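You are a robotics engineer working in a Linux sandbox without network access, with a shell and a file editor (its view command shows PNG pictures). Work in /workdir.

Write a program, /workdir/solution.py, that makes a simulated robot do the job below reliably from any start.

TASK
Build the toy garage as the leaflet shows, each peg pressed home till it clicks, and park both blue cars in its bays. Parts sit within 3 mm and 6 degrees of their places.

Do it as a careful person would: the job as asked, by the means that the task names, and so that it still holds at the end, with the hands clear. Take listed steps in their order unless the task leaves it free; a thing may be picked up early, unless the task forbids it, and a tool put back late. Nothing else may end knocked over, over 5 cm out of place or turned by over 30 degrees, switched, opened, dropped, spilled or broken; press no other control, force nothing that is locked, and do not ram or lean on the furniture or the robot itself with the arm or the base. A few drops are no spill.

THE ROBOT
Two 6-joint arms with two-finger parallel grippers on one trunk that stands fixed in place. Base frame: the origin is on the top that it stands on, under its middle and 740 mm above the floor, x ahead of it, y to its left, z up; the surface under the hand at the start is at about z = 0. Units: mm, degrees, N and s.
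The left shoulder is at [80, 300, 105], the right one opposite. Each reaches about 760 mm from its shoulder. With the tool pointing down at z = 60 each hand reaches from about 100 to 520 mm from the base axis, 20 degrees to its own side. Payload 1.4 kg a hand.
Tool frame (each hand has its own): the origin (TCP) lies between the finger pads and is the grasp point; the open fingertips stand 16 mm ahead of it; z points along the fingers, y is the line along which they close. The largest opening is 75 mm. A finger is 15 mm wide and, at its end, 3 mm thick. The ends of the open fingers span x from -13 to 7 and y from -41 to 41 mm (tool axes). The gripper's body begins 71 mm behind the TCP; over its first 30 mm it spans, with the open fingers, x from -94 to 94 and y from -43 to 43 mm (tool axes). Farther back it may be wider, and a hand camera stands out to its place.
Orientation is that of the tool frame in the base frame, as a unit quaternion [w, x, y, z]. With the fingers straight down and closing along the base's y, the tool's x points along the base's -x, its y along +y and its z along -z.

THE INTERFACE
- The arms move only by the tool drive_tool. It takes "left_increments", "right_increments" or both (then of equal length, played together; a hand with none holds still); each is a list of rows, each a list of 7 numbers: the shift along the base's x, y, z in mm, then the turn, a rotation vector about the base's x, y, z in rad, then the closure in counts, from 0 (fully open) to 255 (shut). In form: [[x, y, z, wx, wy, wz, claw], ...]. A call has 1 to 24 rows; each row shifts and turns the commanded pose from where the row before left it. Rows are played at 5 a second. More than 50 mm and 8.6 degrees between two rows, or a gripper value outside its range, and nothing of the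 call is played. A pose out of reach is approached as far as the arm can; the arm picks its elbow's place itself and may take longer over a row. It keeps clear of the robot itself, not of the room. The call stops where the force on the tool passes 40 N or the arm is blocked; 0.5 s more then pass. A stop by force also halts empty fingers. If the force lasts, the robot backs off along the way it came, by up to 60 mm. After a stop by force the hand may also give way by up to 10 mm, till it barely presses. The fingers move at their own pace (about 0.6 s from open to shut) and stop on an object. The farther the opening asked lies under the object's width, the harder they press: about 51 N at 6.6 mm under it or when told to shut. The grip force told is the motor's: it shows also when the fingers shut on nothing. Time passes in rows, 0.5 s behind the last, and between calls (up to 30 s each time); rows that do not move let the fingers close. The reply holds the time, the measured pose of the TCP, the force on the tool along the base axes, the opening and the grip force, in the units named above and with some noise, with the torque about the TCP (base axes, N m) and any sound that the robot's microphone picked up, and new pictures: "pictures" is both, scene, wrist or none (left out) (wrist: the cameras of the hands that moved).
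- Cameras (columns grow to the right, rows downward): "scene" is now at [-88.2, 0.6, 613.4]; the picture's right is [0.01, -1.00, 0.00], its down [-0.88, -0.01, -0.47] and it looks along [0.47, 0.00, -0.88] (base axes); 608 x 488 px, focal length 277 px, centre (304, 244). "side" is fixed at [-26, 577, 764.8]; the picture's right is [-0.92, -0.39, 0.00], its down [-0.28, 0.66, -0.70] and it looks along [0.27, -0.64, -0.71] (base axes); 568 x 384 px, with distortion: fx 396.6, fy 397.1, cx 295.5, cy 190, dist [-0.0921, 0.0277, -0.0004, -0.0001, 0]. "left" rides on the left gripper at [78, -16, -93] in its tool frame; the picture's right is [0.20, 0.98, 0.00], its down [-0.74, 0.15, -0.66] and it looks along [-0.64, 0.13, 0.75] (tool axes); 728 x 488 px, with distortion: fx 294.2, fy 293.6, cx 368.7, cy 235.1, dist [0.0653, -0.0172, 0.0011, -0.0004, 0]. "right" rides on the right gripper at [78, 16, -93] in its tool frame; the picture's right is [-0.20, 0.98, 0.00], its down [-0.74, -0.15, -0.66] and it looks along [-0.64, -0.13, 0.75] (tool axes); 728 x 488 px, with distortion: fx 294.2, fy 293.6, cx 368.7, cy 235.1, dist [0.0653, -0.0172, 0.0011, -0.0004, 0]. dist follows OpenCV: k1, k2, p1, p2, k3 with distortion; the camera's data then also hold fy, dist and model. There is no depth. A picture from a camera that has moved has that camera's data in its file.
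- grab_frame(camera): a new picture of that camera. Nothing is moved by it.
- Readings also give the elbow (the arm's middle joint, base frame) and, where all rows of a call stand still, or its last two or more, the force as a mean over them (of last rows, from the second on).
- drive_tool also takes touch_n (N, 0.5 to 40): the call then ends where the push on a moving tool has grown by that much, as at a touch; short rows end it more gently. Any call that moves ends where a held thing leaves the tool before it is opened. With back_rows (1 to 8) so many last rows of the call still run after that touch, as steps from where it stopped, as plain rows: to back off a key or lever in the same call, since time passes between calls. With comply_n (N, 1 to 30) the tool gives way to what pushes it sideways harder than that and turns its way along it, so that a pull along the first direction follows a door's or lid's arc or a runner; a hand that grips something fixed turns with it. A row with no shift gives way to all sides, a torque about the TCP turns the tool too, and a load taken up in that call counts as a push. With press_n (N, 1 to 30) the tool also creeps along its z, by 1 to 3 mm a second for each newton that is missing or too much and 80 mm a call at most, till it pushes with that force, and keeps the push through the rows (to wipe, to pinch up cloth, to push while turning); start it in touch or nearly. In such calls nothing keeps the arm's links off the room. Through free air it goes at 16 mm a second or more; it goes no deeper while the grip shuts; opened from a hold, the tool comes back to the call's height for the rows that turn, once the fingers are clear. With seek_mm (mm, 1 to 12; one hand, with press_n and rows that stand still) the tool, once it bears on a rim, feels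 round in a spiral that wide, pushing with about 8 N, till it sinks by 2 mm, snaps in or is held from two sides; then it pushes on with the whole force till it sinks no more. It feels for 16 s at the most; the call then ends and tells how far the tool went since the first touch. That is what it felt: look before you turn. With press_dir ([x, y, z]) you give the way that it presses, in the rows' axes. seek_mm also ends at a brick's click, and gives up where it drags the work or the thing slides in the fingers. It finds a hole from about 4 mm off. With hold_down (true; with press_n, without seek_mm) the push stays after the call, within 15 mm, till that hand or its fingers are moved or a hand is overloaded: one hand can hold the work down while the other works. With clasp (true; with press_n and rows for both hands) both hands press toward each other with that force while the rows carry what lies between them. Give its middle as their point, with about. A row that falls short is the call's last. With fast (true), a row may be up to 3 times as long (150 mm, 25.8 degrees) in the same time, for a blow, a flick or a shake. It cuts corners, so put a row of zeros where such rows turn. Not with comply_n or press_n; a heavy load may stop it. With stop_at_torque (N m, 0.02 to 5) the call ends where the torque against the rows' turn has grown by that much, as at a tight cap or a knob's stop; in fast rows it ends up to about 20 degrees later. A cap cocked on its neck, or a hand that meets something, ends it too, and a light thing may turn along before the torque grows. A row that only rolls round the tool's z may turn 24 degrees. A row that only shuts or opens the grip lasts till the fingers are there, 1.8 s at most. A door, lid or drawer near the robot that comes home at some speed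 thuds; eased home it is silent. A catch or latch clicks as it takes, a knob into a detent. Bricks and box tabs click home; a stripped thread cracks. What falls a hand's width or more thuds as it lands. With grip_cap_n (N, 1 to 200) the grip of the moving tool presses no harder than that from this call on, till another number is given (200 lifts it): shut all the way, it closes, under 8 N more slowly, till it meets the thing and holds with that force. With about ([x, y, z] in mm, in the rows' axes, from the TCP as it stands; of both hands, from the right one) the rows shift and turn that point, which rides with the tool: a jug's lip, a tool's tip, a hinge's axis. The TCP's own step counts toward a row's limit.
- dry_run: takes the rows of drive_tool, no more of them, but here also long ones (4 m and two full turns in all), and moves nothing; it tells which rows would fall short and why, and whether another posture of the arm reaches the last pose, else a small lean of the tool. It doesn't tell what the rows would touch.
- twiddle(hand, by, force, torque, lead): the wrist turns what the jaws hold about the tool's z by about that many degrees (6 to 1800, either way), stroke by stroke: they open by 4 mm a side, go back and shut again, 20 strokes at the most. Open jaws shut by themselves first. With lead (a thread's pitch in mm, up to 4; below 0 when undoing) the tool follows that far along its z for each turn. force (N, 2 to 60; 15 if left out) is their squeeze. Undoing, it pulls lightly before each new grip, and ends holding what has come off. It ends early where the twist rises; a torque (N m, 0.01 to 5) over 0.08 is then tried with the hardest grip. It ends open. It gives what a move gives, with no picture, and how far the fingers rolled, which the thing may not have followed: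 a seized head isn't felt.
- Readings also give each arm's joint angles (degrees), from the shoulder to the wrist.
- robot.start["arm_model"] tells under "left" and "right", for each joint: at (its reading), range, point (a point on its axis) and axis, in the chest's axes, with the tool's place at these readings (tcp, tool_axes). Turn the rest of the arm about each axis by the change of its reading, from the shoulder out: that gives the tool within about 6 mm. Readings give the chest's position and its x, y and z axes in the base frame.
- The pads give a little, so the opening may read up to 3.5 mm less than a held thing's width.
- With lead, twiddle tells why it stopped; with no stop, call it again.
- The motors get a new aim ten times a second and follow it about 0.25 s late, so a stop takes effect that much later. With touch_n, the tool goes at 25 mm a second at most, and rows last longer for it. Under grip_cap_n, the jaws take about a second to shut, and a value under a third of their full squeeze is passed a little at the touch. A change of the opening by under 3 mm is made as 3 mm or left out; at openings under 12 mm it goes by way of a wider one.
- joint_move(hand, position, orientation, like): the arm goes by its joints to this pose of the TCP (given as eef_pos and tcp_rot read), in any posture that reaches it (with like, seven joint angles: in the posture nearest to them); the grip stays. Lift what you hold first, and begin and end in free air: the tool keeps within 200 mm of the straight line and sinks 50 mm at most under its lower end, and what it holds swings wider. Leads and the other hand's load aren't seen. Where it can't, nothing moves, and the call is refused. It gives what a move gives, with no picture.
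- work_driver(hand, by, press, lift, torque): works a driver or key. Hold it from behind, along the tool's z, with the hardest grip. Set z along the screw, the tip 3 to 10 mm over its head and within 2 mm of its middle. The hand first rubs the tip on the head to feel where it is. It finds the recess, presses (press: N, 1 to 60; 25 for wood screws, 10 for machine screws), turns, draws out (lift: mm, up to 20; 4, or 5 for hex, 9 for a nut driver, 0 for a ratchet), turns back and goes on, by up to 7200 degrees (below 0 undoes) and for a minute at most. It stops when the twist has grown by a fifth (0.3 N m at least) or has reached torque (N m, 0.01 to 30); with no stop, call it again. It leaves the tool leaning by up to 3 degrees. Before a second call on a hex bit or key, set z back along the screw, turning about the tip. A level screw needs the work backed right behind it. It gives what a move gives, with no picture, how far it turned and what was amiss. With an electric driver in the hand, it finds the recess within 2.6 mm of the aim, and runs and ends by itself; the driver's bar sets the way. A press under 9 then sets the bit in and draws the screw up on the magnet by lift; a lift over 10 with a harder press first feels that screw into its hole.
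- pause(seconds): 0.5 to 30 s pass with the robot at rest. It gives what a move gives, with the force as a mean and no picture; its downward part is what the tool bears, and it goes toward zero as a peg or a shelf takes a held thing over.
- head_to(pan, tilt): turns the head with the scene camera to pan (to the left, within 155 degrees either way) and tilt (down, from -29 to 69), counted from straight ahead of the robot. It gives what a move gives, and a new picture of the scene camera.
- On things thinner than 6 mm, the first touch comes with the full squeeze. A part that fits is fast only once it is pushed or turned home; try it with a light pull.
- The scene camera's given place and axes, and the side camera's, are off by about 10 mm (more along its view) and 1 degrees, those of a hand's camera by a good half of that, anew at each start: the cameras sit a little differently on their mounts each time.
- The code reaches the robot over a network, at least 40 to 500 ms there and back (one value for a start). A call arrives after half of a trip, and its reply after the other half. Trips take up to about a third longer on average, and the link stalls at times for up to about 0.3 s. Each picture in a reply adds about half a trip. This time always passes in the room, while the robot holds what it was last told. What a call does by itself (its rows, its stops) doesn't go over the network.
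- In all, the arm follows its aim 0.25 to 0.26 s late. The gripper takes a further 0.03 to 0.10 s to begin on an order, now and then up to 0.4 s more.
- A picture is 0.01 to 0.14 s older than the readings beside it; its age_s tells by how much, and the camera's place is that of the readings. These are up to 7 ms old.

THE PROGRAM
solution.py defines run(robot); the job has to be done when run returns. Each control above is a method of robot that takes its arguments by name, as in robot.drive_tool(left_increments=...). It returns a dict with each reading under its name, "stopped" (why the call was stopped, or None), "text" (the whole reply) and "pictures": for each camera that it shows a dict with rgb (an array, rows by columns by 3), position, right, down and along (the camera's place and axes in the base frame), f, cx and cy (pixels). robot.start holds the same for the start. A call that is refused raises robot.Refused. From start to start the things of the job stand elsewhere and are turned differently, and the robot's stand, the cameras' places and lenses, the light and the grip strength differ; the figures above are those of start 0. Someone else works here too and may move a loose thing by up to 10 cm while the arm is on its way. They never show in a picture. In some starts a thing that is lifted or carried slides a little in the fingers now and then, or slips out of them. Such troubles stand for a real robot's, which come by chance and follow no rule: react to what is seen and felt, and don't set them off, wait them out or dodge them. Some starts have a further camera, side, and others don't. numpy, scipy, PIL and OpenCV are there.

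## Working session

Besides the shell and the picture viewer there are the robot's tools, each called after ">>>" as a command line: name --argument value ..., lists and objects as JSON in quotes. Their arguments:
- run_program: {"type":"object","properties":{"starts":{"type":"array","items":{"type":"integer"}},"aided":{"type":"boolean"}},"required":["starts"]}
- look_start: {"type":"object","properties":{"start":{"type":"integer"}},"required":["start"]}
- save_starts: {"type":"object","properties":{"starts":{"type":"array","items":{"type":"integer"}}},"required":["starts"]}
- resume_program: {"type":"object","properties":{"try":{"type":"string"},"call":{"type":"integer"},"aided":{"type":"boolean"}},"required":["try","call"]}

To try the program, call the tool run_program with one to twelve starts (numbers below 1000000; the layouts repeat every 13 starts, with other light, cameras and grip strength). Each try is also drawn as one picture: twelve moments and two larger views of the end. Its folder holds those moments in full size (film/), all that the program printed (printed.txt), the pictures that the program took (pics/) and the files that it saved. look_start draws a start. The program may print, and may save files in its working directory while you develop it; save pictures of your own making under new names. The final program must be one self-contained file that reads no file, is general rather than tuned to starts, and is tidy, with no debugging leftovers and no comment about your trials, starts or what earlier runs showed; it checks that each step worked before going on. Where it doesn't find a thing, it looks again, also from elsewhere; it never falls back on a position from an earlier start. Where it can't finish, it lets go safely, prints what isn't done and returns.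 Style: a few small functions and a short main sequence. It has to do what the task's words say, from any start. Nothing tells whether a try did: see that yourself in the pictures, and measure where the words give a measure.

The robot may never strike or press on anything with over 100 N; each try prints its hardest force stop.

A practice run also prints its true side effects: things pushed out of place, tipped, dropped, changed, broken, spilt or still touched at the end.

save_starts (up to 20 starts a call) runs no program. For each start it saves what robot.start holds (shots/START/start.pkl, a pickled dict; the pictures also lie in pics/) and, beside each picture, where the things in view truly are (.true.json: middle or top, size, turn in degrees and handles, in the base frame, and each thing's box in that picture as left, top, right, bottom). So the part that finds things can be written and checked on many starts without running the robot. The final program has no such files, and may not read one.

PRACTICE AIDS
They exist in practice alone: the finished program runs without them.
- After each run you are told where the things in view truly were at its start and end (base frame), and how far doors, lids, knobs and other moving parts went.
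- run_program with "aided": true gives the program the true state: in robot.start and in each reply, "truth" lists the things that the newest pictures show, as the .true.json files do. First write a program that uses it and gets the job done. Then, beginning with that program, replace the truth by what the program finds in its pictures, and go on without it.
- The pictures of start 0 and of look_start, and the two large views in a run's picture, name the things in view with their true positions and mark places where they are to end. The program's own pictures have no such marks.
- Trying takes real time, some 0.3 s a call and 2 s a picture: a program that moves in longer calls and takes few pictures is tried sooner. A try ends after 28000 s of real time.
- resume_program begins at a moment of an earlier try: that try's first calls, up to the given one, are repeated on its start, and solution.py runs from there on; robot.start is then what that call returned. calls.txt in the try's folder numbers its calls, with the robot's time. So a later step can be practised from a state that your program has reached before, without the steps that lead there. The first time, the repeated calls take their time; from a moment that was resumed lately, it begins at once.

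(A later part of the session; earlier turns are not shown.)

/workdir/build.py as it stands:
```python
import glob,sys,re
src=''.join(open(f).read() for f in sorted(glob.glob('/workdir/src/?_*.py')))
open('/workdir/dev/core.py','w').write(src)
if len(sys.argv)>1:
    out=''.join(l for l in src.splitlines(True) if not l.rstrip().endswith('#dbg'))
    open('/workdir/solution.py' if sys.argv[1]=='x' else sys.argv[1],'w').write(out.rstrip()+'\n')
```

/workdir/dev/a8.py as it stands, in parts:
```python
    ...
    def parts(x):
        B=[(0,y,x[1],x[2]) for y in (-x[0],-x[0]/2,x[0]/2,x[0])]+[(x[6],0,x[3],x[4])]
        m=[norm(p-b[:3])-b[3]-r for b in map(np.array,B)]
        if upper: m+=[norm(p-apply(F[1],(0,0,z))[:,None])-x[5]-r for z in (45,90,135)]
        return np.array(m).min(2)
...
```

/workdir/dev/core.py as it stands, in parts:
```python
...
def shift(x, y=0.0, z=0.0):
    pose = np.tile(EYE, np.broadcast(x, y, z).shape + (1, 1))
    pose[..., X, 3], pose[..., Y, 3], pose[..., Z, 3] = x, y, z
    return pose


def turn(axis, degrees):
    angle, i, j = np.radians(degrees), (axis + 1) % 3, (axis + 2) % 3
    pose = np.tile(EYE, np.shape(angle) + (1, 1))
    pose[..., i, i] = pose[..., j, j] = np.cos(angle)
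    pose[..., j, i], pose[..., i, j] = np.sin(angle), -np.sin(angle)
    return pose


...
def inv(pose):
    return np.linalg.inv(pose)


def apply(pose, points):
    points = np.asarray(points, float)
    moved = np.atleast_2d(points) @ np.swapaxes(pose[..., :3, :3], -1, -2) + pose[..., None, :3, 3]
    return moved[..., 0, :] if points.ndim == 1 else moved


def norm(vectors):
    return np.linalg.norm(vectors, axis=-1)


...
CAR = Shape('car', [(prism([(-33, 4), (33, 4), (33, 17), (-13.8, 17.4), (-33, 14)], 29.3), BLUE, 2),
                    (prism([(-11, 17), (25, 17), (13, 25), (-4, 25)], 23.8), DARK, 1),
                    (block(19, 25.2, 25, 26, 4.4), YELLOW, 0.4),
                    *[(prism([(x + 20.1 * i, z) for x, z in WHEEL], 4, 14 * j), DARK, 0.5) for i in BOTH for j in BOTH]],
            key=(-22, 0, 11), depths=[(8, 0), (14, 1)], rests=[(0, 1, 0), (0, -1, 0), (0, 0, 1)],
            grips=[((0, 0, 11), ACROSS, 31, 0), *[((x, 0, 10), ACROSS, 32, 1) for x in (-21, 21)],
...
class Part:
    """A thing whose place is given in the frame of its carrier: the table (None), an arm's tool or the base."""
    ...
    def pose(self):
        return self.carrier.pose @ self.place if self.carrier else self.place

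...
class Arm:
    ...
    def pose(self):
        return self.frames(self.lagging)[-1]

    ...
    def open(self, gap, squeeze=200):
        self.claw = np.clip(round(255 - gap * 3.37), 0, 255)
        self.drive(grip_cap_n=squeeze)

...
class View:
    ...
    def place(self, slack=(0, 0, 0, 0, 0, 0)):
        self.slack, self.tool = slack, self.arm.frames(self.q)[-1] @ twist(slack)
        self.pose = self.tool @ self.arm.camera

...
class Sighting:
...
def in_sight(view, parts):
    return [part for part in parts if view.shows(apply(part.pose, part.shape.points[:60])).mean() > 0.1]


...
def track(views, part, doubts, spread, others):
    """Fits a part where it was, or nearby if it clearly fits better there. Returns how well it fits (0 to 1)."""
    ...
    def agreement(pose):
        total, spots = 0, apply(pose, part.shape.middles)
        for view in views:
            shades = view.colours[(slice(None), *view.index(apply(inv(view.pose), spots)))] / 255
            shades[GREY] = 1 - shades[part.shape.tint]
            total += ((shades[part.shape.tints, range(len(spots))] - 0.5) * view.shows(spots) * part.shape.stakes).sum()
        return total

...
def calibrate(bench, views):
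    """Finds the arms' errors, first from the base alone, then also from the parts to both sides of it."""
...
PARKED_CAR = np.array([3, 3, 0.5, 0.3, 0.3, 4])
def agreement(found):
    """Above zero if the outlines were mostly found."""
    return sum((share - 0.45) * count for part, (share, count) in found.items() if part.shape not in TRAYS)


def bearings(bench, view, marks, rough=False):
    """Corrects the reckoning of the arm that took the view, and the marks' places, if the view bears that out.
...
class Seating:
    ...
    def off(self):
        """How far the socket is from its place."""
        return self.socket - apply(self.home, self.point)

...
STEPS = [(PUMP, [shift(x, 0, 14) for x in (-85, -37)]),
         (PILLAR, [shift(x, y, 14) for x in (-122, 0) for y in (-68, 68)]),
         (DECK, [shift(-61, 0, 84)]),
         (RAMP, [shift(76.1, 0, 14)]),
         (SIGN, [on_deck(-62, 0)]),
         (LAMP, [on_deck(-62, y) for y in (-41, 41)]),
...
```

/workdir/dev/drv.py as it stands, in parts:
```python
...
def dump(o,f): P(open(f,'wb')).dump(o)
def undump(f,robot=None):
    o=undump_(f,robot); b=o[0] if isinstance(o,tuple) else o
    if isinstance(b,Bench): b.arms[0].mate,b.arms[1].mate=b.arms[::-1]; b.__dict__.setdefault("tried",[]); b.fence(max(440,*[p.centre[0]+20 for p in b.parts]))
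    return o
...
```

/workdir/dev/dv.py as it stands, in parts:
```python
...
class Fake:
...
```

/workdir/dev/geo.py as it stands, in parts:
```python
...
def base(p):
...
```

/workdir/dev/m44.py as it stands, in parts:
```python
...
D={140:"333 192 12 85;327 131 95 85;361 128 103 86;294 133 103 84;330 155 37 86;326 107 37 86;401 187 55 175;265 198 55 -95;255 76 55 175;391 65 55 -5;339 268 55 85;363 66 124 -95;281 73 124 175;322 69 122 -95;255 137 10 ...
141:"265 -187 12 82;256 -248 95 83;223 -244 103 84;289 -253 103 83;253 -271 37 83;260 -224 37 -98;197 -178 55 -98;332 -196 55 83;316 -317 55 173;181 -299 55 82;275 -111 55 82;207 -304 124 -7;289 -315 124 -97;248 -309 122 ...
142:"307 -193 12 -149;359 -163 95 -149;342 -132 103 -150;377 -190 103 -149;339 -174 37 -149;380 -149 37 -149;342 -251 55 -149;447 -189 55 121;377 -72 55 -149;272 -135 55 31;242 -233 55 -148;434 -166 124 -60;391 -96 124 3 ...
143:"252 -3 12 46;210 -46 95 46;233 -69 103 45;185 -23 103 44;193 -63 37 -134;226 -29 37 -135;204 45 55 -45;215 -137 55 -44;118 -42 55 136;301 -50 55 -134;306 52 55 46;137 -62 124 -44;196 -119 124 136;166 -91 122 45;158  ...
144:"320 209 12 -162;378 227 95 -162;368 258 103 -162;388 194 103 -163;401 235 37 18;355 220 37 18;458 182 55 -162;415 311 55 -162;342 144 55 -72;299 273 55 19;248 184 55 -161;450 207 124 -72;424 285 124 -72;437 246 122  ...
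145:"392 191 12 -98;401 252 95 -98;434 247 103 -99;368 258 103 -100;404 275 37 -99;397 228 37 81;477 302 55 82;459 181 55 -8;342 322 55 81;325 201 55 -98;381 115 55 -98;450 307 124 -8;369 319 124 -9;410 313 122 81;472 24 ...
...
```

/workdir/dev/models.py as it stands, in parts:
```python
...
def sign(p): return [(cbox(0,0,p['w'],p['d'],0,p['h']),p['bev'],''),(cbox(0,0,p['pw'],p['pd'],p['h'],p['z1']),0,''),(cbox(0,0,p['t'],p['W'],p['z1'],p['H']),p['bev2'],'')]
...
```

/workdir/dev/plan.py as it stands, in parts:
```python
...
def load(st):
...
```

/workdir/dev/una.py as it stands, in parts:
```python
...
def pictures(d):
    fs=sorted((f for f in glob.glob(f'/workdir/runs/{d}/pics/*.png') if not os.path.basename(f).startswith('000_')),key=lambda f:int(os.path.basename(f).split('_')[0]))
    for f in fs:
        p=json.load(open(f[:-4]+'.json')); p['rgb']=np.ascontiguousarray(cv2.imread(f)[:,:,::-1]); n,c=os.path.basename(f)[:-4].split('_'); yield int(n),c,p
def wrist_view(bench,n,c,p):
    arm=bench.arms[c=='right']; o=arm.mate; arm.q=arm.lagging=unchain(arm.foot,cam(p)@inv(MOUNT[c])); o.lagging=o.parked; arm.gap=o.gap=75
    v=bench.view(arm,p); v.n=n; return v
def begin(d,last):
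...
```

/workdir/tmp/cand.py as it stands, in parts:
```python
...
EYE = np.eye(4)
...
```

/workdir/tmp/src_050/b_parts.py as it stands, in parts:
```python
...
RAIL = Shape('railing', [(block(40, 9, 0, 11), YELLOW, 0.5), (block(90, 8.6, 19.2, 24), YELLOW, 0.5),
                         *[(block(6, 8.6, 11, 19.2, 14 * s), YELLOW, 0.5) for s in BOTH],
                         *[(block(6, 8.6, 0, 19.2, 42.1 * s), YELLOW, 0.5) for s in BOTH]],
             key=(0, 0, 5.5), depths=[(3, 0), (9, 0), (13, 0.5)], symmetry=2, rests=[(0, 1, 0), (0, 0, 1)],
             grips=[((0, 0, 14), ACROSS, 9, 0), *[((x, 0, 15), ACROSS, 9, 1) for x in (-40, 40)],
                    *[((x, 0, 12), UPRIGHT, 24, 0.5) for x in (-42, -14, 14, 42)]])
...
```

```bash
cd /workdir; cat dev/m44.py | head -30 | cut -c1-200; nproc; sed -n 60,100p src/h_survey.py; grep -n "class Part" -A32 src/b_parts.py
```

```text
import numpy as np
# order: base, deck, car, car, pump, pump, pillar x4, ramp, lamp, lamp, sign, rail, rail  (x y z turn)
D={140:"333 192 12 85;327 131 95 85;361 128 103 86;294 133 103 84;330 155 37 86;326 107 37 86;401 187 55 175;265 198 55 -95;255 76 55 175;391 65 55 -5;339 268 55 85;363 66 124 -95;281 73 124 175;322 6
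141:"265 -187 12 82;256 -248 95 83;223 -244 103 84;289 -253 103 83;253 -271 37 83;260 -224 37 -98;197 -178 55 -98;332 -196 55 83;316 -317 55 173;181 -299 55 82;275 -111 55 82;207 -304 124 -7;289 -315 
142:"307 -193 12 -149;359 -163 95 -149;342 -132 103 -150;377 -190 103 -149;339 -174 37 -149;380 -149 37 -149;342 -251 55 -149;447 -189 55 121;377 -72 55 -149;272 -135 55 31;242 -233 55 -148;434 -166 1
143:"252 -3 12 46;210 -46 95 46;233 -69 103 45;185 -23 103 44;193 -63 37 -134;226 -29 37 -135;204 45 55 -45;215 -137 55 -44;118 -42 55 136;301 -50 55 -134;306 52 55 46;137 -62 124 -44;196 -119 124 136
144:"320 209 12 -162;378 227 95 -162;368 258 103 -162;388 194 103 -163;401 235 37 18;355 220 37 18;458 182 55 -162;415 311 55 -162;342 144 55 -72;299 273 55 19;248 184 55 -161;450 207 124 -72;424 285 
145:"392 191 12 -98;401 252 95 -98;434 247 103 -99;368 258 103 -100;404 275 37 -99;397 228 37 81;477 302 55 82;459 181 55 -8;342 322 55 81;325 201 55 -98;381 115 55 -98;450 307 124 -8;369 319 124 -9;4
146:"321 213 12 -16;263 230 95 -16;253 198 103 -15;272 263 103 -17;286 223 37 164;240 237 37 164;341 278 55 -16;302 148 55 -16;224 313 55 74;185 182 55 -106;395 191 55 -17;214 287 124 -17;192 208 124 
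147:"301 201 12 -89;301 262 95 -89;335 263 103 -90;267 264 103 -90;300 286 37 90;301 238 37 -89;369 201 55 -180;368 323 55 -180;233 200 55 -90;232 322 55 -89;302 124 55 -89;342 325 124 0;260 324 124 1
148:"310 198 12 -176;370 202 95 -176;372 169 103 -175;367 236 103 -176;347 201 37 5;394 204 37 5;436 139 55 -176;426 275 55 -86;315 130 55 -176;305 266 55 4;233 192 55 -176;435 166 124 -176;429 248 12
149:"295 264 12 -95;300 325 95 -95;267 329 103 -96;333 322 103 -95;298 301 37 -95;302 349 37 85;373 380 55 85;363 258 55 85;238 391 55 86;228 270 55 85;289 188 55 -95;346 383 124 -96;265 390 124 -95;3
S={'deck':([(-61,0,95)],360),'car':([(-61,y,103) for y in(-34,34)],360),'pump':([(-85,0,37),(-37,0,37)],180),'pillar':([(x,y,55) for x in(-122,0) for y in(-68,68)],90),'ramp':([(76.1,0,55)],360),'lamp
N='deck car car pump pump pillar pillar pillar pillar ramp lamp lamp sign rail rail'.split()
def report(D):
  for s,t in D.items():
    r=np.array([p.split() for p in t.split(';')],float); a=np.radians(r[0,3]); R=np.array([[np.cos(a),np.sin(a)],[-np.sin(a),np.cos(a)]]); out=[];used=set()
    for n,p in zip(N,r[1:]):
        l=np.r_[R@(p[:2]-r[0,:2]),p[2]]; seats,sym=S[n]; d=np.linalg.norm(np.array(seats)-l,axis=1); used.add((n,d.argmin()))
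        out.append((d.min(),abs((p[3]-r[0,3]+sym/2)%sym-sym/2),n))
    print(s,'seats',len(used),'worst mm %.1f %s'%max(out)[::2],'worst deg %.0f'%max(o[1] for o in out),'cars',[round(o[0],1) for o in out if o[2]=='car'])
if __name__=='__main__': report(D)
2

def missing(bench):
    counts = {shape: count - sum(part.shape is shape for part in bench.parts) for shape, count in KIT.items()}
    return {shape: count for shape, count in counts.items() if count > 0}


def clash(part, other):
    """Whether the two would be in each other."""
    inner = part.shape.points - part.shape.outward * part.shape.depth[:, None]
    return (other.shape.solids.distance(apply(inv(other.pose) @ part.pose, inner)) < 0.5).mean() > 0.1


def floors_at(bench, shape, low, high):
    """The heights at which a part of that kind may rest between two corners."""
    plates = [part for part in bench.parts if part.shape in (BASE, DECK) and shape not in (BASE, DECK)
              and (abs(part.centre[:2] - (low + high) / 2) < (high - low) / 2 + 100).all()]
    return [2, *[14] * (shape is DECK), *[apply(part.pose, part.shape.key)[Z] + 1.5 for part in plates]]


def spot(bench, views, shape, low, high, floors, witnesses=2, least=0.66, fallen=False):
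    """Adds to the bench those missing parts of a kind that enough views bear out. Returns the doubtful ones."""
    options, doubtful = [], []
    for floor in floors:
        found = candidates(views, shape, low, high, floor, bench.parts, 2 * missing(bench)[shape] + 3)
        for k, (score, part) in enumerate(found + leaning(views, found if fallen else [])):
            if score > 0.3:
                near = copies(facing(views, part))
                if shape in (BASE, DECK):
                    right_way_round(near, part)
                if k >= len(found):
                    adjust(near, {part: FALLEN}, bench.parts, (9, 6, 4))
                share, _ = adjust(near, {part: LOOSE}, bench.parts, slack=2 * SLACK)[part]
                sightings = [Sighting(view, part, bench.parts, 2) for view in near]
                clear = sum(s.count > 30 and s.hits > least * s.count for s in sightings)
                odd = 0.1 * (k >= len(found)) + max(-3 - part.lowest, 0) / 20
                colours = coverage(near, part) + (livery(near, part) if shape is CAR else 0)
                options.append((score + share + 2 * colours - odd, score, share, clear, part))
                part.quality = (*options[-1][:4], coverage(near, part))  #dbg
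    for merit, score, share, clear, part in sorted(options, key=first, reverse=True):
        if shape in missing(bench) and not any(clash(part, other) for other in bench.parts + doubtful):
            if clear >= witnesses and share > least and merit > 2.3 * least:
195:class Part:
196-    """A thing whose place is given in the frame of its carrier: the table (None), an arm's tool or the base."""
197-
198-    def __init__(self, shape, place):
199-        self.shape, self.place, self.carrier, self.source = shape, place, None, place
200-
201-    def attach(self, carrier):
202-        self.place, self.carrier = inv(carrier.pose) @ self.pose if carrier else self.pose, carrier
203-
204-    @property
205-    def pose(self):
206-        return self.carrier.pose @ self.place if self.carrier else self.place
207-
208-    @property
209-    def centre(self):
210-        return apply(self.pose, self.shape.centre)
211-
212-    @property
213-    def lowest(self):
214-        return apply(self.pose, self.shape.corners)[:, Z].min()
215-
216-
```

```bash
cd /workdir; python build.py >/dev/null; cat > dev/carchk.py <<'E'
# what the final car check measures in the last two pictures of unaided runs, against the true end positions
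from una import *
import m44,m50
from m44 import S,N
core.dbg=lambda *a:None; core.dbg_view=lambda *a:None
def truth(t):
    rows=[(n,np.array(p.split(),float)) for n,p in zip(['base']+N,t.split(';')) if p!='-']; b=rows[0][1]; w=np.exp(1j*np.radians(b[3])); o=b[0]+1j*b[1]
    T=dict(S,base=([(0,0,12)],360))
    for _ in range(2):
        P=np.array([p[0]+1j*p[1] for n,p in rows]); L=(P-o)/w
        M=np.array([min((x+1j*y for x,y,z in T[n][0]),key=lambda m:abs(m-l)) for (n,p),l in zip(rows,L)]); k=np.array([n!='car' for n,p in rows])
        w=((P[k]-P[k].mean())*(M[k]-M[k].mean()).conj()).sum(); w/=abs(w); o=P[k].mean()-w*M[k].mean()
    E=(P-o)/w-M
    return shift(o.real,o.imag,0)@turn(Z,np.degrees(np.angle(w))),{np.sign(m.imag):e for e,m in zip(E[~k],M[~k])}
def prepare(d,t):
    f=f'/workdir/tmp/cc_{d}.pkl'
    if not os.path.exists(f):
        bench,views,pics=begin(d,112); views=views[:18]
        calibrate(bench,views); dump(bench,f)
    bench=undump(f,Fake(None)); pose,cars=truth(t); bench.base.place=pose; bench.parts=[bench.base]
    for shape,seats in STEPS:
        for seat in seats:
            p=Part(shape,seat); p.carrier=bench.base; bench.parts.append(p)
    return bench,cars
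def last_pictures(d,k):
    fs=sorted((f for f in glob.glob(f'/workdir/runs/{d}/pics/*.png') if not os.path.basename(f).startswith('000_')),key=lambda f:int(os.path.basename(f).split('_')[0]))[-k:]
    for f in fs:
        p=json.load(open(f[:-4]+'.json')); p['rgb']=np.ascontiguousarray(cv2.imread(f)[:,:,::-1]); n,c=os.path.basename(f)[:-4].split('_'); yield int(n),c,p
RUNS={**{f'044_start{s}':t for s,t in m44.D.items()},**{f'050_start{s}':t for s,t in m50.D.items()}}
if __name__=='__main__':
  for d in (sys.argv[1:] or RUNS):
    try: bench,cars=prepare(d,RUNS[d])
    except Exception as e: print(d,repr(e)); continue
    for n,c,p in last_pictures(d,2):
        v=wrist_view(bench,n,c,p); marks=[q for q in bench.parts if q.carrier is bench.base and q.shape is not CAR and q.place[Z,3]>80]
        found=bearings(bench,v,marks,True); found=bearings(bench,v,marks,True)
        out=f'{d} {n}{c[0]} agree {agreement(found):.0f} dist {norm(v.pose[:3,3]-apply(bench.base.pose,(-61,0,100))):.0f} h {v.pose[2,3]:.0f}'
        for car in [q for q in bench.parts if q.shape is CAR]:
            seat=car.place; fit=track([v],car,PARKED_CAR,PARKED_CAR,bench.parts); off=inv(seat)@car.place; e=cars[np.sign(seat[1,3])]
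            out+=f' | fit {fit:.2f} seen {off[0,3]:5.1f} {off[1,3]:5.1f} true {e.real:5.1f} {e.imag:5.1f}'; car.place=seat
        print(out,flush=True)
E
cd dev; time python carchk.py 050_start171 050_start170
```

```text
050_start171 1553l agree 218 dist 230 h 321 | fit 0.78 seen   1.3   1.5 true   1.3   2.6 | fit 0.81 seen  -1.1  -1.0 true  -1.3  -1.0
050_start171 1560l agree 122 dist 194 h 294 | fit 0.84 seen   1.3   2.2 true   1.3   2.6 | fit 0.81 seen  -0.9  -0.6 true  -1.3  -1.0
050_start170 1482l agree 158 dist 197 h 295 | fit 0.62 seen  -0.5  -0.2 true   1.0   0.2 | fit 0.77 seen   0.8   0.5 true   1.4   0.6
050_start170 1486l agree 139 dist 200 h 298 | fit 0.81 seen   0.4  -0.2 true   1.0   0.2 | fit 0.82 seen   1.0   0.3 true   1.4   0.6
real	1m14.394s
user	1m12.102s
sys	0m0.335s
```

```bash
cd /workdir/dev; (python carchk.py $(for s in 140 141 142 143 144 145 146 147 148 149; do echo 044_start$s; done) > ../tmp/cc1.txt 2>&1 &) ; python carchk.py $(for s in 160 161 162 163 164 165 166 172; do echo 050_start$s; done) > ../tmp/cc2.txt 2>&1; sleep 70; cat ../tmp/cc1.txt ../tmp/cc2.txt
```

```text
044_start140 1641l agree 241 dist 205 h 298 | fit 0.89 seen  -0.2  -0.5 true  -0.4   0.4 | fit 0.86 seen  -0.6   0.1 true  -1.0  -0.4
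044_start140 1645l agree 223 dist 215 h 309 | fit 0.77 seen   0.1  -0.3 true  -0.4   0.4 | fit 0.75 seen  -0.6  -0.6 true  -1.0  -0.4
044_start141 1490l agree 273 dist 213 h 282 | fit 0.71 seen  -0.8   0.6 true  -1.0   1.0 | fit 0.86 seen  -0.8   0.1 true  -0.8  -0.4
044_start141 1500r agree 155 dist 185 h 277 | fit 0.86 seen  -0.7   0.1 true  -1.0   1.0 | fit 0.87 seen  -0.7  -0.1 true  -0.8  -0.4
044_start142 1190r agree 249 dist 197 h 290 | fit 0.85 seen  -0.2  -1.5 true  -0.6  -0.8 | fit 0.73 seen  -0.5  -1.3 true  -0.8  -1.1
044_start142 1194r agree 158 dist 210 h 308 | fit 0.67 seen  -0.2  -0.6 true  -0.6  -0.8 | fit 0.80 seen  -0.6  -1.6 true  -0.8  -1.1
044_start143 1145r agree 255 dist 240 h 319 | fit 0.89 seen   0.3   0.8 true   0.1   1.3 | fit 0.81 seen  -0.7   0.3 true  -0.7  -0.2
044_start143 1149r agree 189 dist 203 h 274 | fit 0.82 seen  -0.1   0.3 true   0.1   1.3 | fit 0.87 seen  -1.1   0.2 true  -0.7  -0.2
044_start144 1467l agree 153 dist 199 h 295 | fit 0.86 seen  -0.0   1.1 true   0.1   1.6 | fit 0.00 seen   0.8   0.6 true   1.0   0.7
044_start144 1471l agree 84 dist 216 h 311 | fit 0.45 seen   0.3   1.1 true   0.1   1.6 | fit 0.83 seen   0.4   1.0 true   1.0   0.7
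044_start145 1362l agree 128 dist 208 h 291 | fit 0.82 seen  -1.9   0.3 true  -1.7   0.7 | fit 0.86 seen  -0.9   0.7 true  -0.4  -0.4
044_start145 1366l agree 175 dist 207 h 305 | fit 0.81 seen  -1.1   0.6 true  -1.7   0.7 | fit 0.78 seen  -0.3   0.2 true  -0.4  -0.4
044_start146 1660r agree 177 dist 199 h 283 | fit 0.68 seen  -0.5  -0.1 true  -0.5   0.5 | fit 0.86 seen  -0.5  -0.1 true  -0.5   0.2
044_start146 1664r agree 175 dist 203 h 290 | fit 0.78 seen  -0.6  -0.5 true  -0.5   0.5 | fit 0.83 seen  -0.5   0.0 true  -0.5   0.2
044_start147 1497l agree 279 dist 209 h 309 | fit 0.67 seen  -1.4  -0.2 true  -2.3   0.2 | fit 0.80 seen  -0.4  -0.3 true  -0.8   0.2
044_start147 1505r agree 280 dist 217 h 292 | fit 0.82 seen  -1.7  -0.3 true  -2.3   0.2 | fit 0.85 seen  -0.5  -0.2 true  -0.8   0.2
044_start148 1387l agree 104 dist 198 h 291 | fit 0.82 seen   0.3  -0.5 true   0.8   0.3 | fit 0.82 seen   0.2  -0.2 true   0.8  -0.5
044_start148 1391l agree 157 dist 202 h 297 | fit 0.64 seen   0.6  -0.0 true   0.8   0.3 | fit 0.84 seen   0.2   0.0 true   0.8  -0.5
044_start149 1289l agree 293 dist 215 h 258 | fit 0.85 seen  -1.4   0.5 true  -1.4   0.5 | fit 0.77 seen  -0.2  -1.1 true   0.0  -1.1
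050_start160 1386r agree 246 dist 209 h 258 | fit 0.82 seen  -0.3   0.8 true  -1.0   1.6 | fit 0.70 seen  -0.1  -0.9 true  -1.2  -0.4
050_start160 1392l agree 236 dist 194 h 284 | fit 0.83 seen  -0.1   1.2 true  -1.0   1.6 | fit 0.78 seen  -0.3  -0.6 true  -1.2  -0.4
050_start161 1553l agree 211 dist 204 h 300 | fit 0.85 seen  -0.3   0.2 true  -0.1   0.5 | fit 0.61 seen  -0.1  -0.4 true   1.2  -0.4
050_start161 1557l agree 150 dist 196 h 296 | fit 0.76 seen  -0.5   0.5 true  -0.1   0.5 | fit 0.87 seen   1.2  -0.1 true   1.2  -0.4
050_start162 1325l agree 329 dist 204 h 278 | fit 0.79 seen  -0.3   0.2 true  -0.6   0.8 | fit 0.78 seen   0.1   0.6 true  -0.1   0.1
050_start162 1329l agree 213 dist 195 h 283 | fit 0.75 seen   0.1   0.7 true  -0.6   0.8 | fit 0.79 seen   0.8   0.0 true  -0.1   0.1
050_start163 1955l agree 155 dist 208 h 301 | fit 0.69 seen   0.1   0.5 true  -0.3  -0.1 | fit 0.85 seen  -0.2   0.1 true   0.1   0.0
050_start163 1959l agree 113 dist 211 h 305 | fit 0.82 seen  -0.3  -0.3 true  -0.3  -0.1 | fit 0.83 seen  -0.1  -0.3 true   0.1   0.0
050_start164 1469l agree 279 dist 206 h 283 | fit 0.80 seen  -1.0   0.7 true  -1.3   0.2 | fit 0.83 seen   1.3   0.5 true   1.8  -0.1
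050_start164 1473l agree 132 dist 198 h 294 | fit 0.82 seen  -0.9   0.1 true  -1.3   0.2 | fit 0.77 seen   1.4   0.0 true   1.8  -0.1
050_start165 1274r agree 164 dist 209 h 305 | fit 0.81 seen   0.6   0.2 true   0.4   0.3 | fit 0.83 seen   0.8   0.6 true   0.5   0.2
050_start165 1278r agree 243 dist 205 h 299 | fit 0.77 seen   0.6  -0.3 true   0.4   0.3 | fit 0.85 seen   1.2   0.1 true   0.5   0.2
050_start166 1530l agree 239 dist 213 h 304 | fit 0.85 seen   0.0  -0.9 true  -0.3  -0.3 | fit 0.83 seen   0.6  -0.6 true   0.4  -1.0
050_start166 1536l agree 201 dist 201 h 299 | fit 0.84 seen  -0.0  -0.9 true  -0.3  -0.3 | fit 0.82 seen   0.8  -0.8 true   0.4  -1.0
050_start172 1534r agree 186 dist 202 h 290 | fit 0.82 seen  -0.4  -0.7 true  -0.6   0.1 | fit 0.87 seen  -0.2  -0.7 true  -0.7  -0.2
050_start172 1538r agree 136 dist 208 h 291 | fit 0.73 seen  -0.6   0.1 true  -0.6   0.1 | fit 0.83 seen  -0.1  -0.7 true  -0.7  -0.2
```

```bash
cd /workdir; for r in 046 047 048 049; do echo "--- $r"; wc -l runs/${r}_start159/solution.py; head -c 2500 runs/${r}_start159/solution.py; ls runs/${r}_start159 | head -20 | tr '\n' ' '; done; cat dev/full.py; tail -22 runs/050_start171/calls.txt
```

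```text
--- 046
25 runs/046_start159/solution.py
import sys; sys.path.insert(0,'/workdir/dev')
from drv import *
def show(tag,r):
    print(tag,r.get('clock'),r.get('stopped'))
    for a in('left','right'): print('  ',a,r[a+'_eef_pos'],'F',r[a+'_ft_force'],'gap',r[a+'_gripper_width'],'grip',r[a+'_grip_force'],r[a+'_joint angles'])
def run(robot):
    s=robot.start; show('start',s); b=Bench(robot); L,R=b.arms
    print(L.q,R.q,six(inv(R.pose)@L.pose))
    if s['clock']<900:
        r=robot.drive_tool(left_increments=[[0]*6+[255]],right_increments=[[0]*6+[255]],pictures='both'); show('still',r)
        r=robot.drive_tool(right_increments=[[0]*6+[150]],grip_cap_n=200,pictures='wrist'); show('open',r)
        r=robot.drive_tool(left_increments=[[0]*6+[255]]*2,pictures='wrist'); show('left',r)
        d=-R.pose[:3,2]*5
        for k in range(3):
            r=robot.drive_tool(right_increments=[[*d,0,0,0,150]]*4+[[0]*6+[150]]*2,pictures='wrist'); show('back',r)
        r=robot.drive_tool(left_increments=[[0]*6+[255]]*2,pictures='wrist'); show('left',r)
    else:
        print('outreach',outreach(L.q))
        for row in ([0]*6,[10,0,0,0,0,0],[0,0,-10,0,0,0],[0,0,10,0,0,0],[0,10,0,0,0,0]):
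            print(row,robot.dry_run(left_increments=[row+[150]]*3)['text'][:500])
        r=robot.joint_move(hand='left',position=s['left_eef_pos'],orientation=s['left_tcp_rot'],like=s['left_joint angles']); show('same',r)
        for row in ([0]*6,[10,0,0,0,0,0],[0,0,-10,0,0,0]):
            print(row,robot.dry_run(left_increments=[row+[150]]*3)['text'][:500])
        q=PARKED+np.array([50,0,0,0,0,0]); T=chain(L.foot,q)[-1]; quat=np.roll(Rotation.from_matrix(T[:3,:3]).as_quat(),1)
        r=robot.joint_move(hand='left',position=T[:3,3].tolist(),orientation=quat.tolist(),like=[-50,-35,0,100,55,90,0]); show('park',r)
calls.txt film film.png pics printed.txt solution.py --- 047
25 runs/047_start159/solution.py
import sys; sys.path.insert(0,'/workdir/dev')
from drv import *
def show(tag,r):
    print(tag,r.get('clock'),r.get('stopped'))
    for a in('left','right'): print('  ',a,r[a+'_eef_pos'],'F',r[a+'_ft_force'],'gap',r[a+'_gripper_width'],'grip',r[a+'_grip_force'],r[a+'_joint angles'])
def run(robot):
    s=robot.start; show('start',s); b=Bench(robot); L,R=b.arms
    print(L.q,R.q,six(inv(R.pose)@L.pose))
    if s['clock']<900:
        r=robot.drive_tool(left_increments=[[0]*6+[255]],right_increments=[[0]*6+[255]],pictures='both'); show('still',r)
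        r=robot.drive_tool(right_increments=[[0]*6+[150]],grip_cap_n=200,pictures='wrist'); show('open',r)
        r=robot.drive_tool(left_increments=[[0]*6+[255]]*2,pictures='wrist'); show('left',r)
        d=-R.pose[:3,2]*5
        for k in range(3):
            r=robot.drive_tool(right_increments=[[*d,0,0,0,150]]*4+[[0]*6+[150]]*2,pictures='wrist'); show('back',r)
        r=robot.drive_tool(left_increments=[[0]*6+[255]]*2,pictures='wrist'); show('left',r)
    else:
        print('outreach',outreach(L.q))
        for row in ([0]*6,[10,0,0,0,0,0],[0,0,-10,0,0,0],[0,0,10,0,0,0],[0,10,0,0,0,0]):
            print(row,robot.dry_run(left_increments=[row+[150]]*3)['text'][:500])
        r=robot.joint_move(hand='left',position=s['left_eef_pos'],orientation=s['left_tcp_rot'],like=s['left_joint angles']); show('same',r)
        for row in ([0]*6,[10,0,0,0,0,0],[0,0,-10,0,0,0]):
            print(row,robot.dry_run(left_increments=[row+[150]]*3)['text'][:500])
        q=PARKED+np.array([50,0,0,0,0,0]); T=chain(L.foot,q)[-1]; quat=np.roll(Rotation.from_matrix(T[:3,:3]).as_quat(),1)
        r=robot.joint_move(hand='left',position=T[:3,3].tolist(),orientation=quat.tolist(),like=[-50,-35,0,100,55,90,0]); show('park',r)
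calls.txt film film.png printed.txt solution.py --- 048
11 runs/048_start159/solution.py
import sys; sys.path.insert(0,'/workdir/dev')
from drv import *
def show(tag,r):
    print(tag,r.get('clock'),r.get('stopped'))
    for a in('left','right'): print('  ',a,r[a+'_eef_pos'],'F',r[a+'_ft_force'],'gap',r[a+'_gripper_width'],r[a+'_joint angles'])
def run(robot):
    s=robot.start; show('start',s)
    r=robot.drive_tool(left_increments=[[0]*6+[0]]*8,grip_cap_n=200); show('left opened',r)
    b=Bench(robot); L,R=b.arms; d=-R.pose[:3,2]*10
    r=robot.drive_tool(right_increments=[[*d,0,0,0,150]]*8+[[0]*6+[150]]*3); show('right back',r)
    r=robot.drive_tool(left_increments=[[0]*6+[0]]*8); show('left still',r)
calls.txt film film.png printed.txt solution.py --- 049
15 runs/049_start159/solution.py
import sys; sys.path.insert(0,'/workdir/dev')
from drv import *
def show(tag,b):
    for a in b.arms:
        a.drive(); print(tag,a.name,a.pose[:3,3],'F',a.force,'gap',a.gap)
def run(robot):
    b=Bench(robot); L,R=b.arms
    for a in b.arms: a.claw=255; a.leeway=31
    part=Part(PILLAR,EYE); part.carrier=R; R.load=part
    b.park=lambda arm:None; b.travel=lambda *a:None; core.check_load=lambda *a,**k:None
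    def take(bench,arm,part,grip,marks): arm.load,part.carrier=part,arm
    core.take=take
    try: hand_over(b,part,(EYE,18,31),R.q)
    except Trouble as t: print(t)
    show('end',b); L.drive(pictures='wrist'); R.drive(pictures='wrist')
calls.txt film film.png pics printed.txt solution.py import sys; sys.path.insert(0,'/workdir/dev')
from drv import *
def run(robot): wrap(robot,core.run)
1477 2127.6 s drive_tool
1478 2129.1 s drive_tool
1479 2130.5 s drive_tool
1480 2131.9 s drive_tool
1481 2132.3 s dry_run
1482 2133.4 s drive_tool
1483 2133.7 s dry_run
1484 2137.7 s drive_tool
1485 2138.2 s dry_run
1486 2141.6 s drive_tool
1487 2141.8 s dry_run
1488 2142.9 s drive_tool
1489 2144.5 s dry_run
1490 2150.1 s drive_tool
1491 2150.4 s dry_run
1492 2154.0 s drive_tool
1493 2154.3 s dry_run
1494 2155.3 s drive_tool
1495 2156.9 s dry_run
1496 2162.7 s drive_tool
1497 2163.0 s dry_run
1498 2164.8 s drive_tool
```

```bash
cd /workdir; cat src/c_arm.py | sed -n 1,260p
```

```text
# ---------------------------------------------------------------- the arms

JOINT_AXES = (Z, Y, Y, Y, Z, X)
LINKS = [EYE, shift(20, 0, 105), shift(0, 0, 264) @ turn(Y, -90), shift(245, 0, 60), shift(74), EYE]
FLANGE = shift(166.3, 0, -44) @ turn(Y, 90)
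JOINT_LOW, JOINT_HIGH = np.array([[-145, -85, 28, -85, -84, -114], [145, 112, 170, 85, 84, 114]])
SHOULDER = np.eye(6)[1]
LEAN = 20
BACKLASH = np.array([0.15, 0, 0, 0, 0, 0.1])
FRICTION = np.array([0.33, 0.3, 0.27, 0.6, 0.67, 0.58])  # how far a joint without load rests behind its command
JERK = np.array([0.11, 0.15, 0.15, 0.18, 0.12, 0.12])  # how far a small step of a joint may go amiss
TOUCH = 4.5  # a force that tells of contact
STIFFNESS = np.array([80e3, 80e3, 80e3, 10e3, 10e3, 10e3])  # N mm per rad
JOINT_SETS = np.arange(64)[:, None] >> np.arange(6) & 1
CAMERA_TURN = {1: (-34.34, -27.99, 74.71), -1: (-29.5, -36.21, 96.8)}


def chain(root, q):
    """The frames of the six joints and of the tool."""
    frames = [root]
    for k, (link, axis) in enumerate(zip(LINKS, JOINT_AXES)):
        frames.append(frames[-1] @ link @ turn(axis, q[..., k]))
    return frames[1:] + [frames[-1] @ FLANGE]


def unchain(root, tool):
    """The joint angles for a pose of the tool; NaN where the arm is too short."""
    tool = inv(root) @ tool
    x, z = tool[..., :3, X], tool[..., :3, Z]
    wrist = tool[..., :3, 3] - 44 * x - 166.3 * z
    swing = np.arctan2(wrist[..., Y], wrist[..., X])
    cos, sin = np.cos(swing), np.sin(swing)
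    sideways = np.arcsin(np.clip(cos * z[..., Y] - sin * z[..., X], -1, 1))
    pitch = np.arctan2(-z[..., Z], cos * z[..., X] + sin * z[..., Y])
    out, up = norm(wrist[..., :2]) - 20 - 74 * np.cos(pitch), wrist[..., Z] - 105 + 74 * np.sin(pitch)
    forearm = np.hypot(245, 60)
    bend = (out ** 2 + up ** 2 - 264 ** 2 - forearm ** 2) / (2 * 264 * forearm)
    bend = np.arccos(np.where(abs(bend) <= 1, bend, np.nan))
    shoulder = np.arctan2(out, up) - np.arctan2(forearm * np.sin(bend), 264 + forearm * np.cos(bend))
    elbow = bend + np.arctan2(60, 245)
    across = np.stack([-sin * np.cos(pitch), cos * np.cos(pitch), 0 * pitch], -1)
    upward = np.stack([cos * np.sin(pitch), sin * np.sin(pitch), np.cos(pitch)], -1)
    roll = np.arctan2((np.cross(upward, z) * x).sum(-1), -(upward * x).sum(-1))
    return np.degrees(np.stack([swing, shoulder, elbow, pitch + np.pi / 2 - shoulder - elbow, sideways, roll], -1))


def slack_of(q):
    """Degrees left to the nearest joint limit; negative where there is no such posture."""
    return np.nan_to_num(np.minimum(q - JOINT_LOW, JOINT_HIGH - q), nan=-99).min(-1)


def outreach(q):
    """How far the wrist is ahead of the arm's upright axis, near which the arm cannot be steered."""
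    upper, fore, wrist = np.moveaxis(np.radians(np.cumsum(q[..., 1:4], -1)), -1, 0)
    return 20 + 264 * np.sin(upper) + 245 * np.sin(fore) - 60 * np.cos(fore) + 74 * np.sin(wrist)


def jacobian(frames, point):
    """The shift of a point on the tool and the tool's turn, per degree of each joint (joints in rows)."""
    axes = np.stack([frame[..., :3, axis] for frame, axis in zip(frames, JOINT_AXES)], -2)
    levers = point[..., None, :] - np.stack([frame[..., :3, 3] for frame in frames[:6]], -2)
    return np.concatenate([np.radians(np.cross(axes, levers)), axes], -1)


def strain(frames, point, force):
    """How far each joint's command has to lead, so that the point pushes with that force."""
    return np.degrees(np.degrees(jacobian(frames, point)[..., :3] @ force) / STIFFNESS)


class Arm:
    """One arm. Joint angles are those it reads; poses are true ones, as far as its errors are known.

    errors: the twist of its foot, the offsets of its joints and the twist of its camera about the TCP;
    drift: a further correction, which holds only near the present posture.
    """

    def __init__(self, robot, name, side):
        self.robot, self.name, self.side = robot, name, side
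        self.foot = shift(60, 300 * side, 0)
        self.mount = twist([78, -16 * side, -93, *CAMERA_TURN[side]])
        self.errors, self.drift, self.sag, self.rubbing = np.zeros(18), EYE, np.zeros(6), FRICTION
        self.claw, self.heard, self.lagging = 0, '', None
        self.mate, self.load, self.grasp, self.leeway = None, None, EYE, 75
        self.take(robot.start)
        self.aim = self.q

    def take(self, reply):
        """Notes the readings of a reply."""
        a, s = reply[self.name + '_joint angles'], -self.side
        pose = chain(self.foot, np.array([s * a[0], a[1], a[3], a[4], s * (90 - a[5]), s * a[6]]))[-1]
        told = shift(*reply[self.name + '_eef_pos'])
        told[:3, :3] = Rotation.from_quat(np.roll(reply[self.name + '_tcp_rot'], -1)).as_matrix()
        told[:3, :3] = between(pose, told, [0.5])[0, :3, :3]
        self.q = unchain(self.foot, told)
        self.lagging = np.clip(self.q if self.lagging is None else self.lagging, self.q - BACKLASH, self.q + BACKLASH)
        self.gap, self.force = reply[self.name + '_gripper_width'], np.array(reply[self.name + '_ft_force'])
        self.picture = reply['pictures'].get(self.name)

    def frames(self, q):
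        return chain(self.drift @ self.foot @ twist(self.errors[:6]), q + self.errors[6:12])

    def solve(self, tool, most_lean=0):
        """The joint angles for a pose. Where the wrist cannot bend so far, the tool leans out by up to so many degrees."""
        root, lean = self.drift @ self.foot @ twist(self.errors[:6]), 0
        q = unchain(root, tool) - self.errors[6:12]
        for _ in range(3 if np.any(most_lean) else 0):
            lean = np.clip(lean + 0.7 * np.nan_to_num(q[..., 3] - JOINT_HIGH[3] + 1), 0, most_lean)
            swing, leaning = turn(Z, np.nan_to_num(q[..., 0])), tool.copy()
            leaning[..., :3, :3] = (swing @ turn(Y, -lean) @ inv(swing) @ tool)[..., :3, :3]
            q = unchain(root, leaning) - self.errors[6:12]
        return q

    @property
    def pose(self):
        return self.frames(self.lagging)[-1]

    @property
    def camera(self):
        """The camera's pose in the tool's frame."""
        return twist(self.errors[12:]) @ self.mount

    def friction(self, q):
        """How far each joint rests behind its command; the arm's own weight adds to it."""
        frames = chain(self.foot, q)
        return self.rubbing + abs(strain(frames, apply(frames[3], (30, 0, 0)), 28 * UPRIGHT)) * [0, 0.12, 0.12, 0.12, 0, 0]

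    def spaced(self, postures, pace):
        """The way through the postures, in steps of at most pace mm; a low pace also keeps the joints slow."""
        way = [postures[0]]
        for q in postures[1:]:
            poses = chain(self.foot, np.linspace(way[-1], q, 9))[-1]
            far = norm(np.diff(poses[:, :3, 3], axis=0)).max() / pace
            turned = norm(rotvec(poses[1:] @ inv(poses[:-1]))).max() / min(7.5, pace / 4)
            count = int(max(8 * far, 8 * turned, abs(q - way[-1]).max() / (pace / 10) ** 2))
            way += list(np.linspace(way[-1], q, count + 2)[1:])
        return np.array(way)

    def drive(self, aims=(), still=1, beyond=2.7, rehearse=True, **options):
        """Takes the command through these joint angles, up to so far beyond the usual limits, then rests for some rows."""
        way = self.spaced([self.aim, *np.clip(np.reshape(aims, (-1, 6)), JOINT_LOW - beyond, JOINT_HIGH + beyond)], 45)
        way = np.r_[way, np.tile(way[-1], (still, 1))]
        poses = chain(self.foot, way)[-1]
        steps = np.c_[np.diff(poses[:, :3, 3], axis=0), np.radians(rotvec(poses[1:] @ inv(poses[:-1])))]
        for k in range(0, len(steps), 24):
            rows = {self.name + '_increments': [[*map(float, step), int(self.claw)] for step in steps[k:k + 24]]}
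            if rehearse and steps[k:k + 24].any() and 'fall short' in self.call('dry_run', **rows)['text']:
                if beyond > 0:
                    return self.drive(way[k + 1:], 0, -0.5, **options)
                raise Barred(f'the {self.name} arm cannot go that way')
            reply = self.call('drive_tool', **rows, **options)
            self.take(reply)
            self.heard += reply.get('heard', '')
            dbg_drive(self, rows, options, reply)  #dbg
            if reply['stopped'] or 'out of reach' in reply['text']:
                self.abandon(reply)
            self.aim = way[:k + 25][-1]

    def call(self, control, **arguments):
        try:
            return getattr(self.robot, control)(**arguments)
        except self.robot.Refused as refusal:
            raise Trouble(f'the {self.name} arm refuses: {refusal}')

    def abandon(self, reply):
        """Gives up a move that was cut short, with the command set to where the arm is; a stop does so to both arms."""
        self.aim = self.q
        if reply['stopped']:
            self.mate.take(reply)
            self.mate.aim = self.mate.q
        else:
            place, rot, joints = (reply[f'{self.name}_{key}'] for key in ('eef_pos', 'tcp_rot', 'joint angles'))
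            self.take(self.call('joint_move', hand=self.name, position=place, orientation=rot, like=joints))
        raise Trouble(f'the {self.name} arm was stopped: {reply["stopped"] or "out of reach"}')

    def learn(self, heading):
        """Notes how far the joints that have just run this way rest behind their command."""
        if norm(self.force) < TOUCH:
            surprise = abs(heading) * (self.aim - self.q - self.sag - heading * self.friction(self.q))
            self.sag = self.sag + 0.4 * surprise
            self.rubbing = np.clip(self.rubbing + 0.08 * heading * surprise, FRICTION - 0.3, FRICTION + 0.5)

    def follow(self, postures, pace):
        """Moves through the postures, each joint's command leading by what its friction and load take."""
        way = self.spaced([self.lagging, *postures], pace)
        heading = np.clip(np.diff(way, axis=0) / 0.05, -1, 1)
        self.drive(way[1:] + self.sag + heading * (self.friction(way[1:]) + BACKLASH), 2)
        self.learn(heading[-1] * (abs(way[-1] - way[-5:][0]) > 0.5))

    def line(self, tool, must=True):
        """Moves straight to a pose, or, unless it must get there, as far toward it as the arm will go."""
        count = int(norm(tool[:3, 3] - self.pose[:3, 3]) / 8) + 1
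        way = self.solve(between(self.pose, tool, np.arange(1, count + 1) / count), LEAN)
        way = way[np.minimum.accumulate(slack_of(way)) > -3]
        if must and len(way) < count:
            raise Trouble(f'the {self.name} arm cannot reach so far')
        try:
            if len(way):
                self.follow(way, 12)
        except Barred:
            if must:
                raise
            if count > 1:
                self.line(between(self.pose, tool, [0.5])[0], must)

    def settle(self, tool, point, allowed, slant=(0, 0), tries=3):
        """Works off what friction has left of a move, by those joints that spoil least when they jerk.

        allowed: how far the point (given in the tool's frame) and the turn may be off, along the world's axes;
        slant: the shift along x and y that may go with each mm of height.
        """
        gauge = np.diag(1 / np.array(allowed, float))
        gauge[Z, :2] = -np.divide(slant, allowed[:2])
        for _ in range(tries):
            here = apply(self.pose, point)
            miss = np.r_[apply(tool, point) - here, rotvec(tool @ inv(self.pose))] @ gauge
            slopes = jacobian(self.frames(self.lagging), here) @ gauge * JOINT_SETS[..., None]
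            steps = np.linalg.solve(slopes @ slopes.swapaxes(1, 2) + 0.02 * np.eye(6), (slopes @ miss)[..., None])[..., 0]
            jerks = JERK * [1, 1, max(1, (75 / self.q[2]) ** 2), 1, 1, 1]
            left = ((miss - (steps[:, None] @ slopes)[:, 0]) ** 2).sum(1) + (slopes ** 2).sum(2) @ jerks ** 2
            if left[0] < max(1, left.min() + 0.3) or norm(self.force) > TOUCH:
                break
            step = steps[left.argmin()]
            heading = np.sign(step)
            step = step + (self.lagging - self.q + heading * BACKLASH) * abs(heading)
            lead, before = self.aim - self.q - self.sag, self.q
            taut = self.q + self.sag + heading * np.maximum(self.friction(self.q), heading * lead)
            self.drive([taut, taut + step / 2, taut + step], 3)
            self.learn(heading * (heading * (self.q - before) > 0.25))

    def relax(self):
        self.drive([self.q + self.sag])

    def open(self, gap, squeeze=200):
        self.claw = np.clip(round(255 - gap * 3.37), 0, 255)
        self.drive(grip_cap_n=squeeze)

    def shut(self, widest):
        """Shuts the fingers slowly and lightly, then hard, unless they have met something wider than that."""
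        self.open(0, 6)
        dbg('    soft', self.gap, self.force)  #dbg
        if self.gap < 12:  # on so thin a thing, the squeeze only rises by way of a wider opening
            self.open(self.gap + 4)
        for _ in range(3 * (self.gap < widest)):
            before = self.gap
            self.open(0)
            dbg('    shut', self.gap, self.force)  #dbg
            if self.gap > before - 0.5:
                break

    def forget(self):
        """Drops what holds only near the present posture. A lasting lag means that the command has crept."""
        self.drift, self.aim, self.sag = EYE, self.aim - 0.15 * self.sag, 0.85 * self.sag
```

```bash
cd /workdir/dev; cat > cc171.py <<'E'
from carchk import *
d='050_start171'; bench,cars=prepare(d,RUNS[d])
for n,c,p in last_pictures(d,52):
    v=wrist_view(bench,n,c,p); marks=[q for q in bench.parts if q.carrier is bench.base and q.shape not in(CAR,RAIL) and q.place[Z,3]>80]
    parts=bench.parts; bench.parts=[q for q in parts if q.shape is not RAIL]
    for a in bench.arms: a.drift=EYE
    v.place()
    if in_sight(v,marks) and norm(v.pose[:3,3]-apply(bench.base.pose,(-61,0,100)))<260:
      found=bearings(bench,v,marks,True); found=bearings(bench,v,marks,True)
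      out=f'{n}{c[0]} agree {agreement(found):.0f}'
      for car in [q for q in bench.parts if q.shape is CAR]:
        seat=car.place; fit=track([v],car,PARKED_CAR,PARKED_CAR,bench.parts); off=inv(seat)@car.place
        out+=f' | fit {fit:.2f} seen {off[0,3]:5.1f} {off[1,3]:5.1f} {off[2,3]:4.1f}'; car.place=seat
      print(out,flush=True)
    bench.parts=parts
E
time python cc171.py
```

```text
1105l agree 64 | fit 0.42 seen -16.3  21.2 -0.0 | fit 0.43 seen  -7.3 -11.2  0.1
1109l agree 58 | fit 0.38 seen -16.0  20.9 -0.2 | fit 0.51 seen  -3.9 -17.6  0.2
1164l agree 113 | fit 0.32 seen   1.1   0.6 -0.0 | fit 0.00 seen  -1.2   0.2 -0.1
1168l agree 113 | fit 0.34 seen  -1.0   3.3  0.1 | fit 0.61 seen   3.2  -0.4  1.5
1186l agree 130 | fit 0.31 seen   0.9   0.3  0.2 | fit 0.84 seen  -1.3  -0.5 -0.7
1223l agree 206 | fit 0.46 seen   5.8  -3.6  0.0 | fit 0.86 seen  -1.8  -0.7  0.1
1227l agree 188 | fit 0.52 seen   2.4  -0.1  0.4 | fit 0.79 seen  -0.5  -0.4 -0.4
1241l agree 266 | fit 0.81 seen   1.1   1.2 -0.4 | fit 0.88 seen  -1.5  -0.4 -1.0
1322l agree 82 | fit 0.82 seen   1.5   1.3 -1.1 | fit 0.78 seen  -0.4  -0.9 -1.0
1326l agree 67 | fit 0.78 seen   1.3   1.5 -0.4 | fit 0.78 seen  -1.6  -0.5 -0.4
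1341l agree 81 | fit 0.76 seen   1.4   1.7 -0.6 | fit 0.77 seen  -1.3  -0.6 -0.5
1361l agree -2 | fit 0.80 seen   1.5  -3.5  0.0 | fit 0.79 seen  -1.9  -6.1 -0.1
1367l agree -7 | fit 0.80 seen   0.3  -3.5  0.0 | fit 0.81 seen  -3.1  -6.2 -0.0
1383l agree -5 | fit 0.80 seen   0.9  -1.2  0.1 | fit 0.76 seen  -1.7  -4.0  0.1
1389l agree -21 | fit 0.81 seen   0.6  -0.9  0.7 | fit 0.79 seen  -2.5  -3.7  0.7
1405l agree -3 | fit 0.79 seen   0.9  -0.7  0.1 | fit 0.76 seen  -1.8  -3.5  0.1
1412l agree 12 | fit 0.81 seen   0.3   2.8  0.3 | fit 0.77 seen  -2.6  -0.0  0.0
1426l agree -7 | fit 0.79 seen   1.2  -1.1 -0.2 | fit 0.74 seen  -1.2  -3.8  0.2
1432l agree -15 | fit 0.79 seen   0.7  -1.3  0.6 | fit 0.74 seen  -2.0  -3.9  0.6
1528l agree 67 | fit 0.81 seen   1.1   2.2  0.2 | fit 0.79 seen  -1.1  -0.4 -0.0
1532l agree 120 | fit 0.80 seen   1.3   2.0  0.3 | fit 0.77 seen  -1.2  -0.2 -0.2
1553l agree 180 | fit 0.78 seen   1.4   1.7  0.3 | fit 0.82 seen  -1.2  -1.0  0.2
1560l agree 3 | fit 0.83 seen   1.6   2.4 -0.4 | fit 0.82 seen  -0.9  -0.5 -0.4
real	0m45.002s
user	0m44.639s
sys	0m0.191s
```

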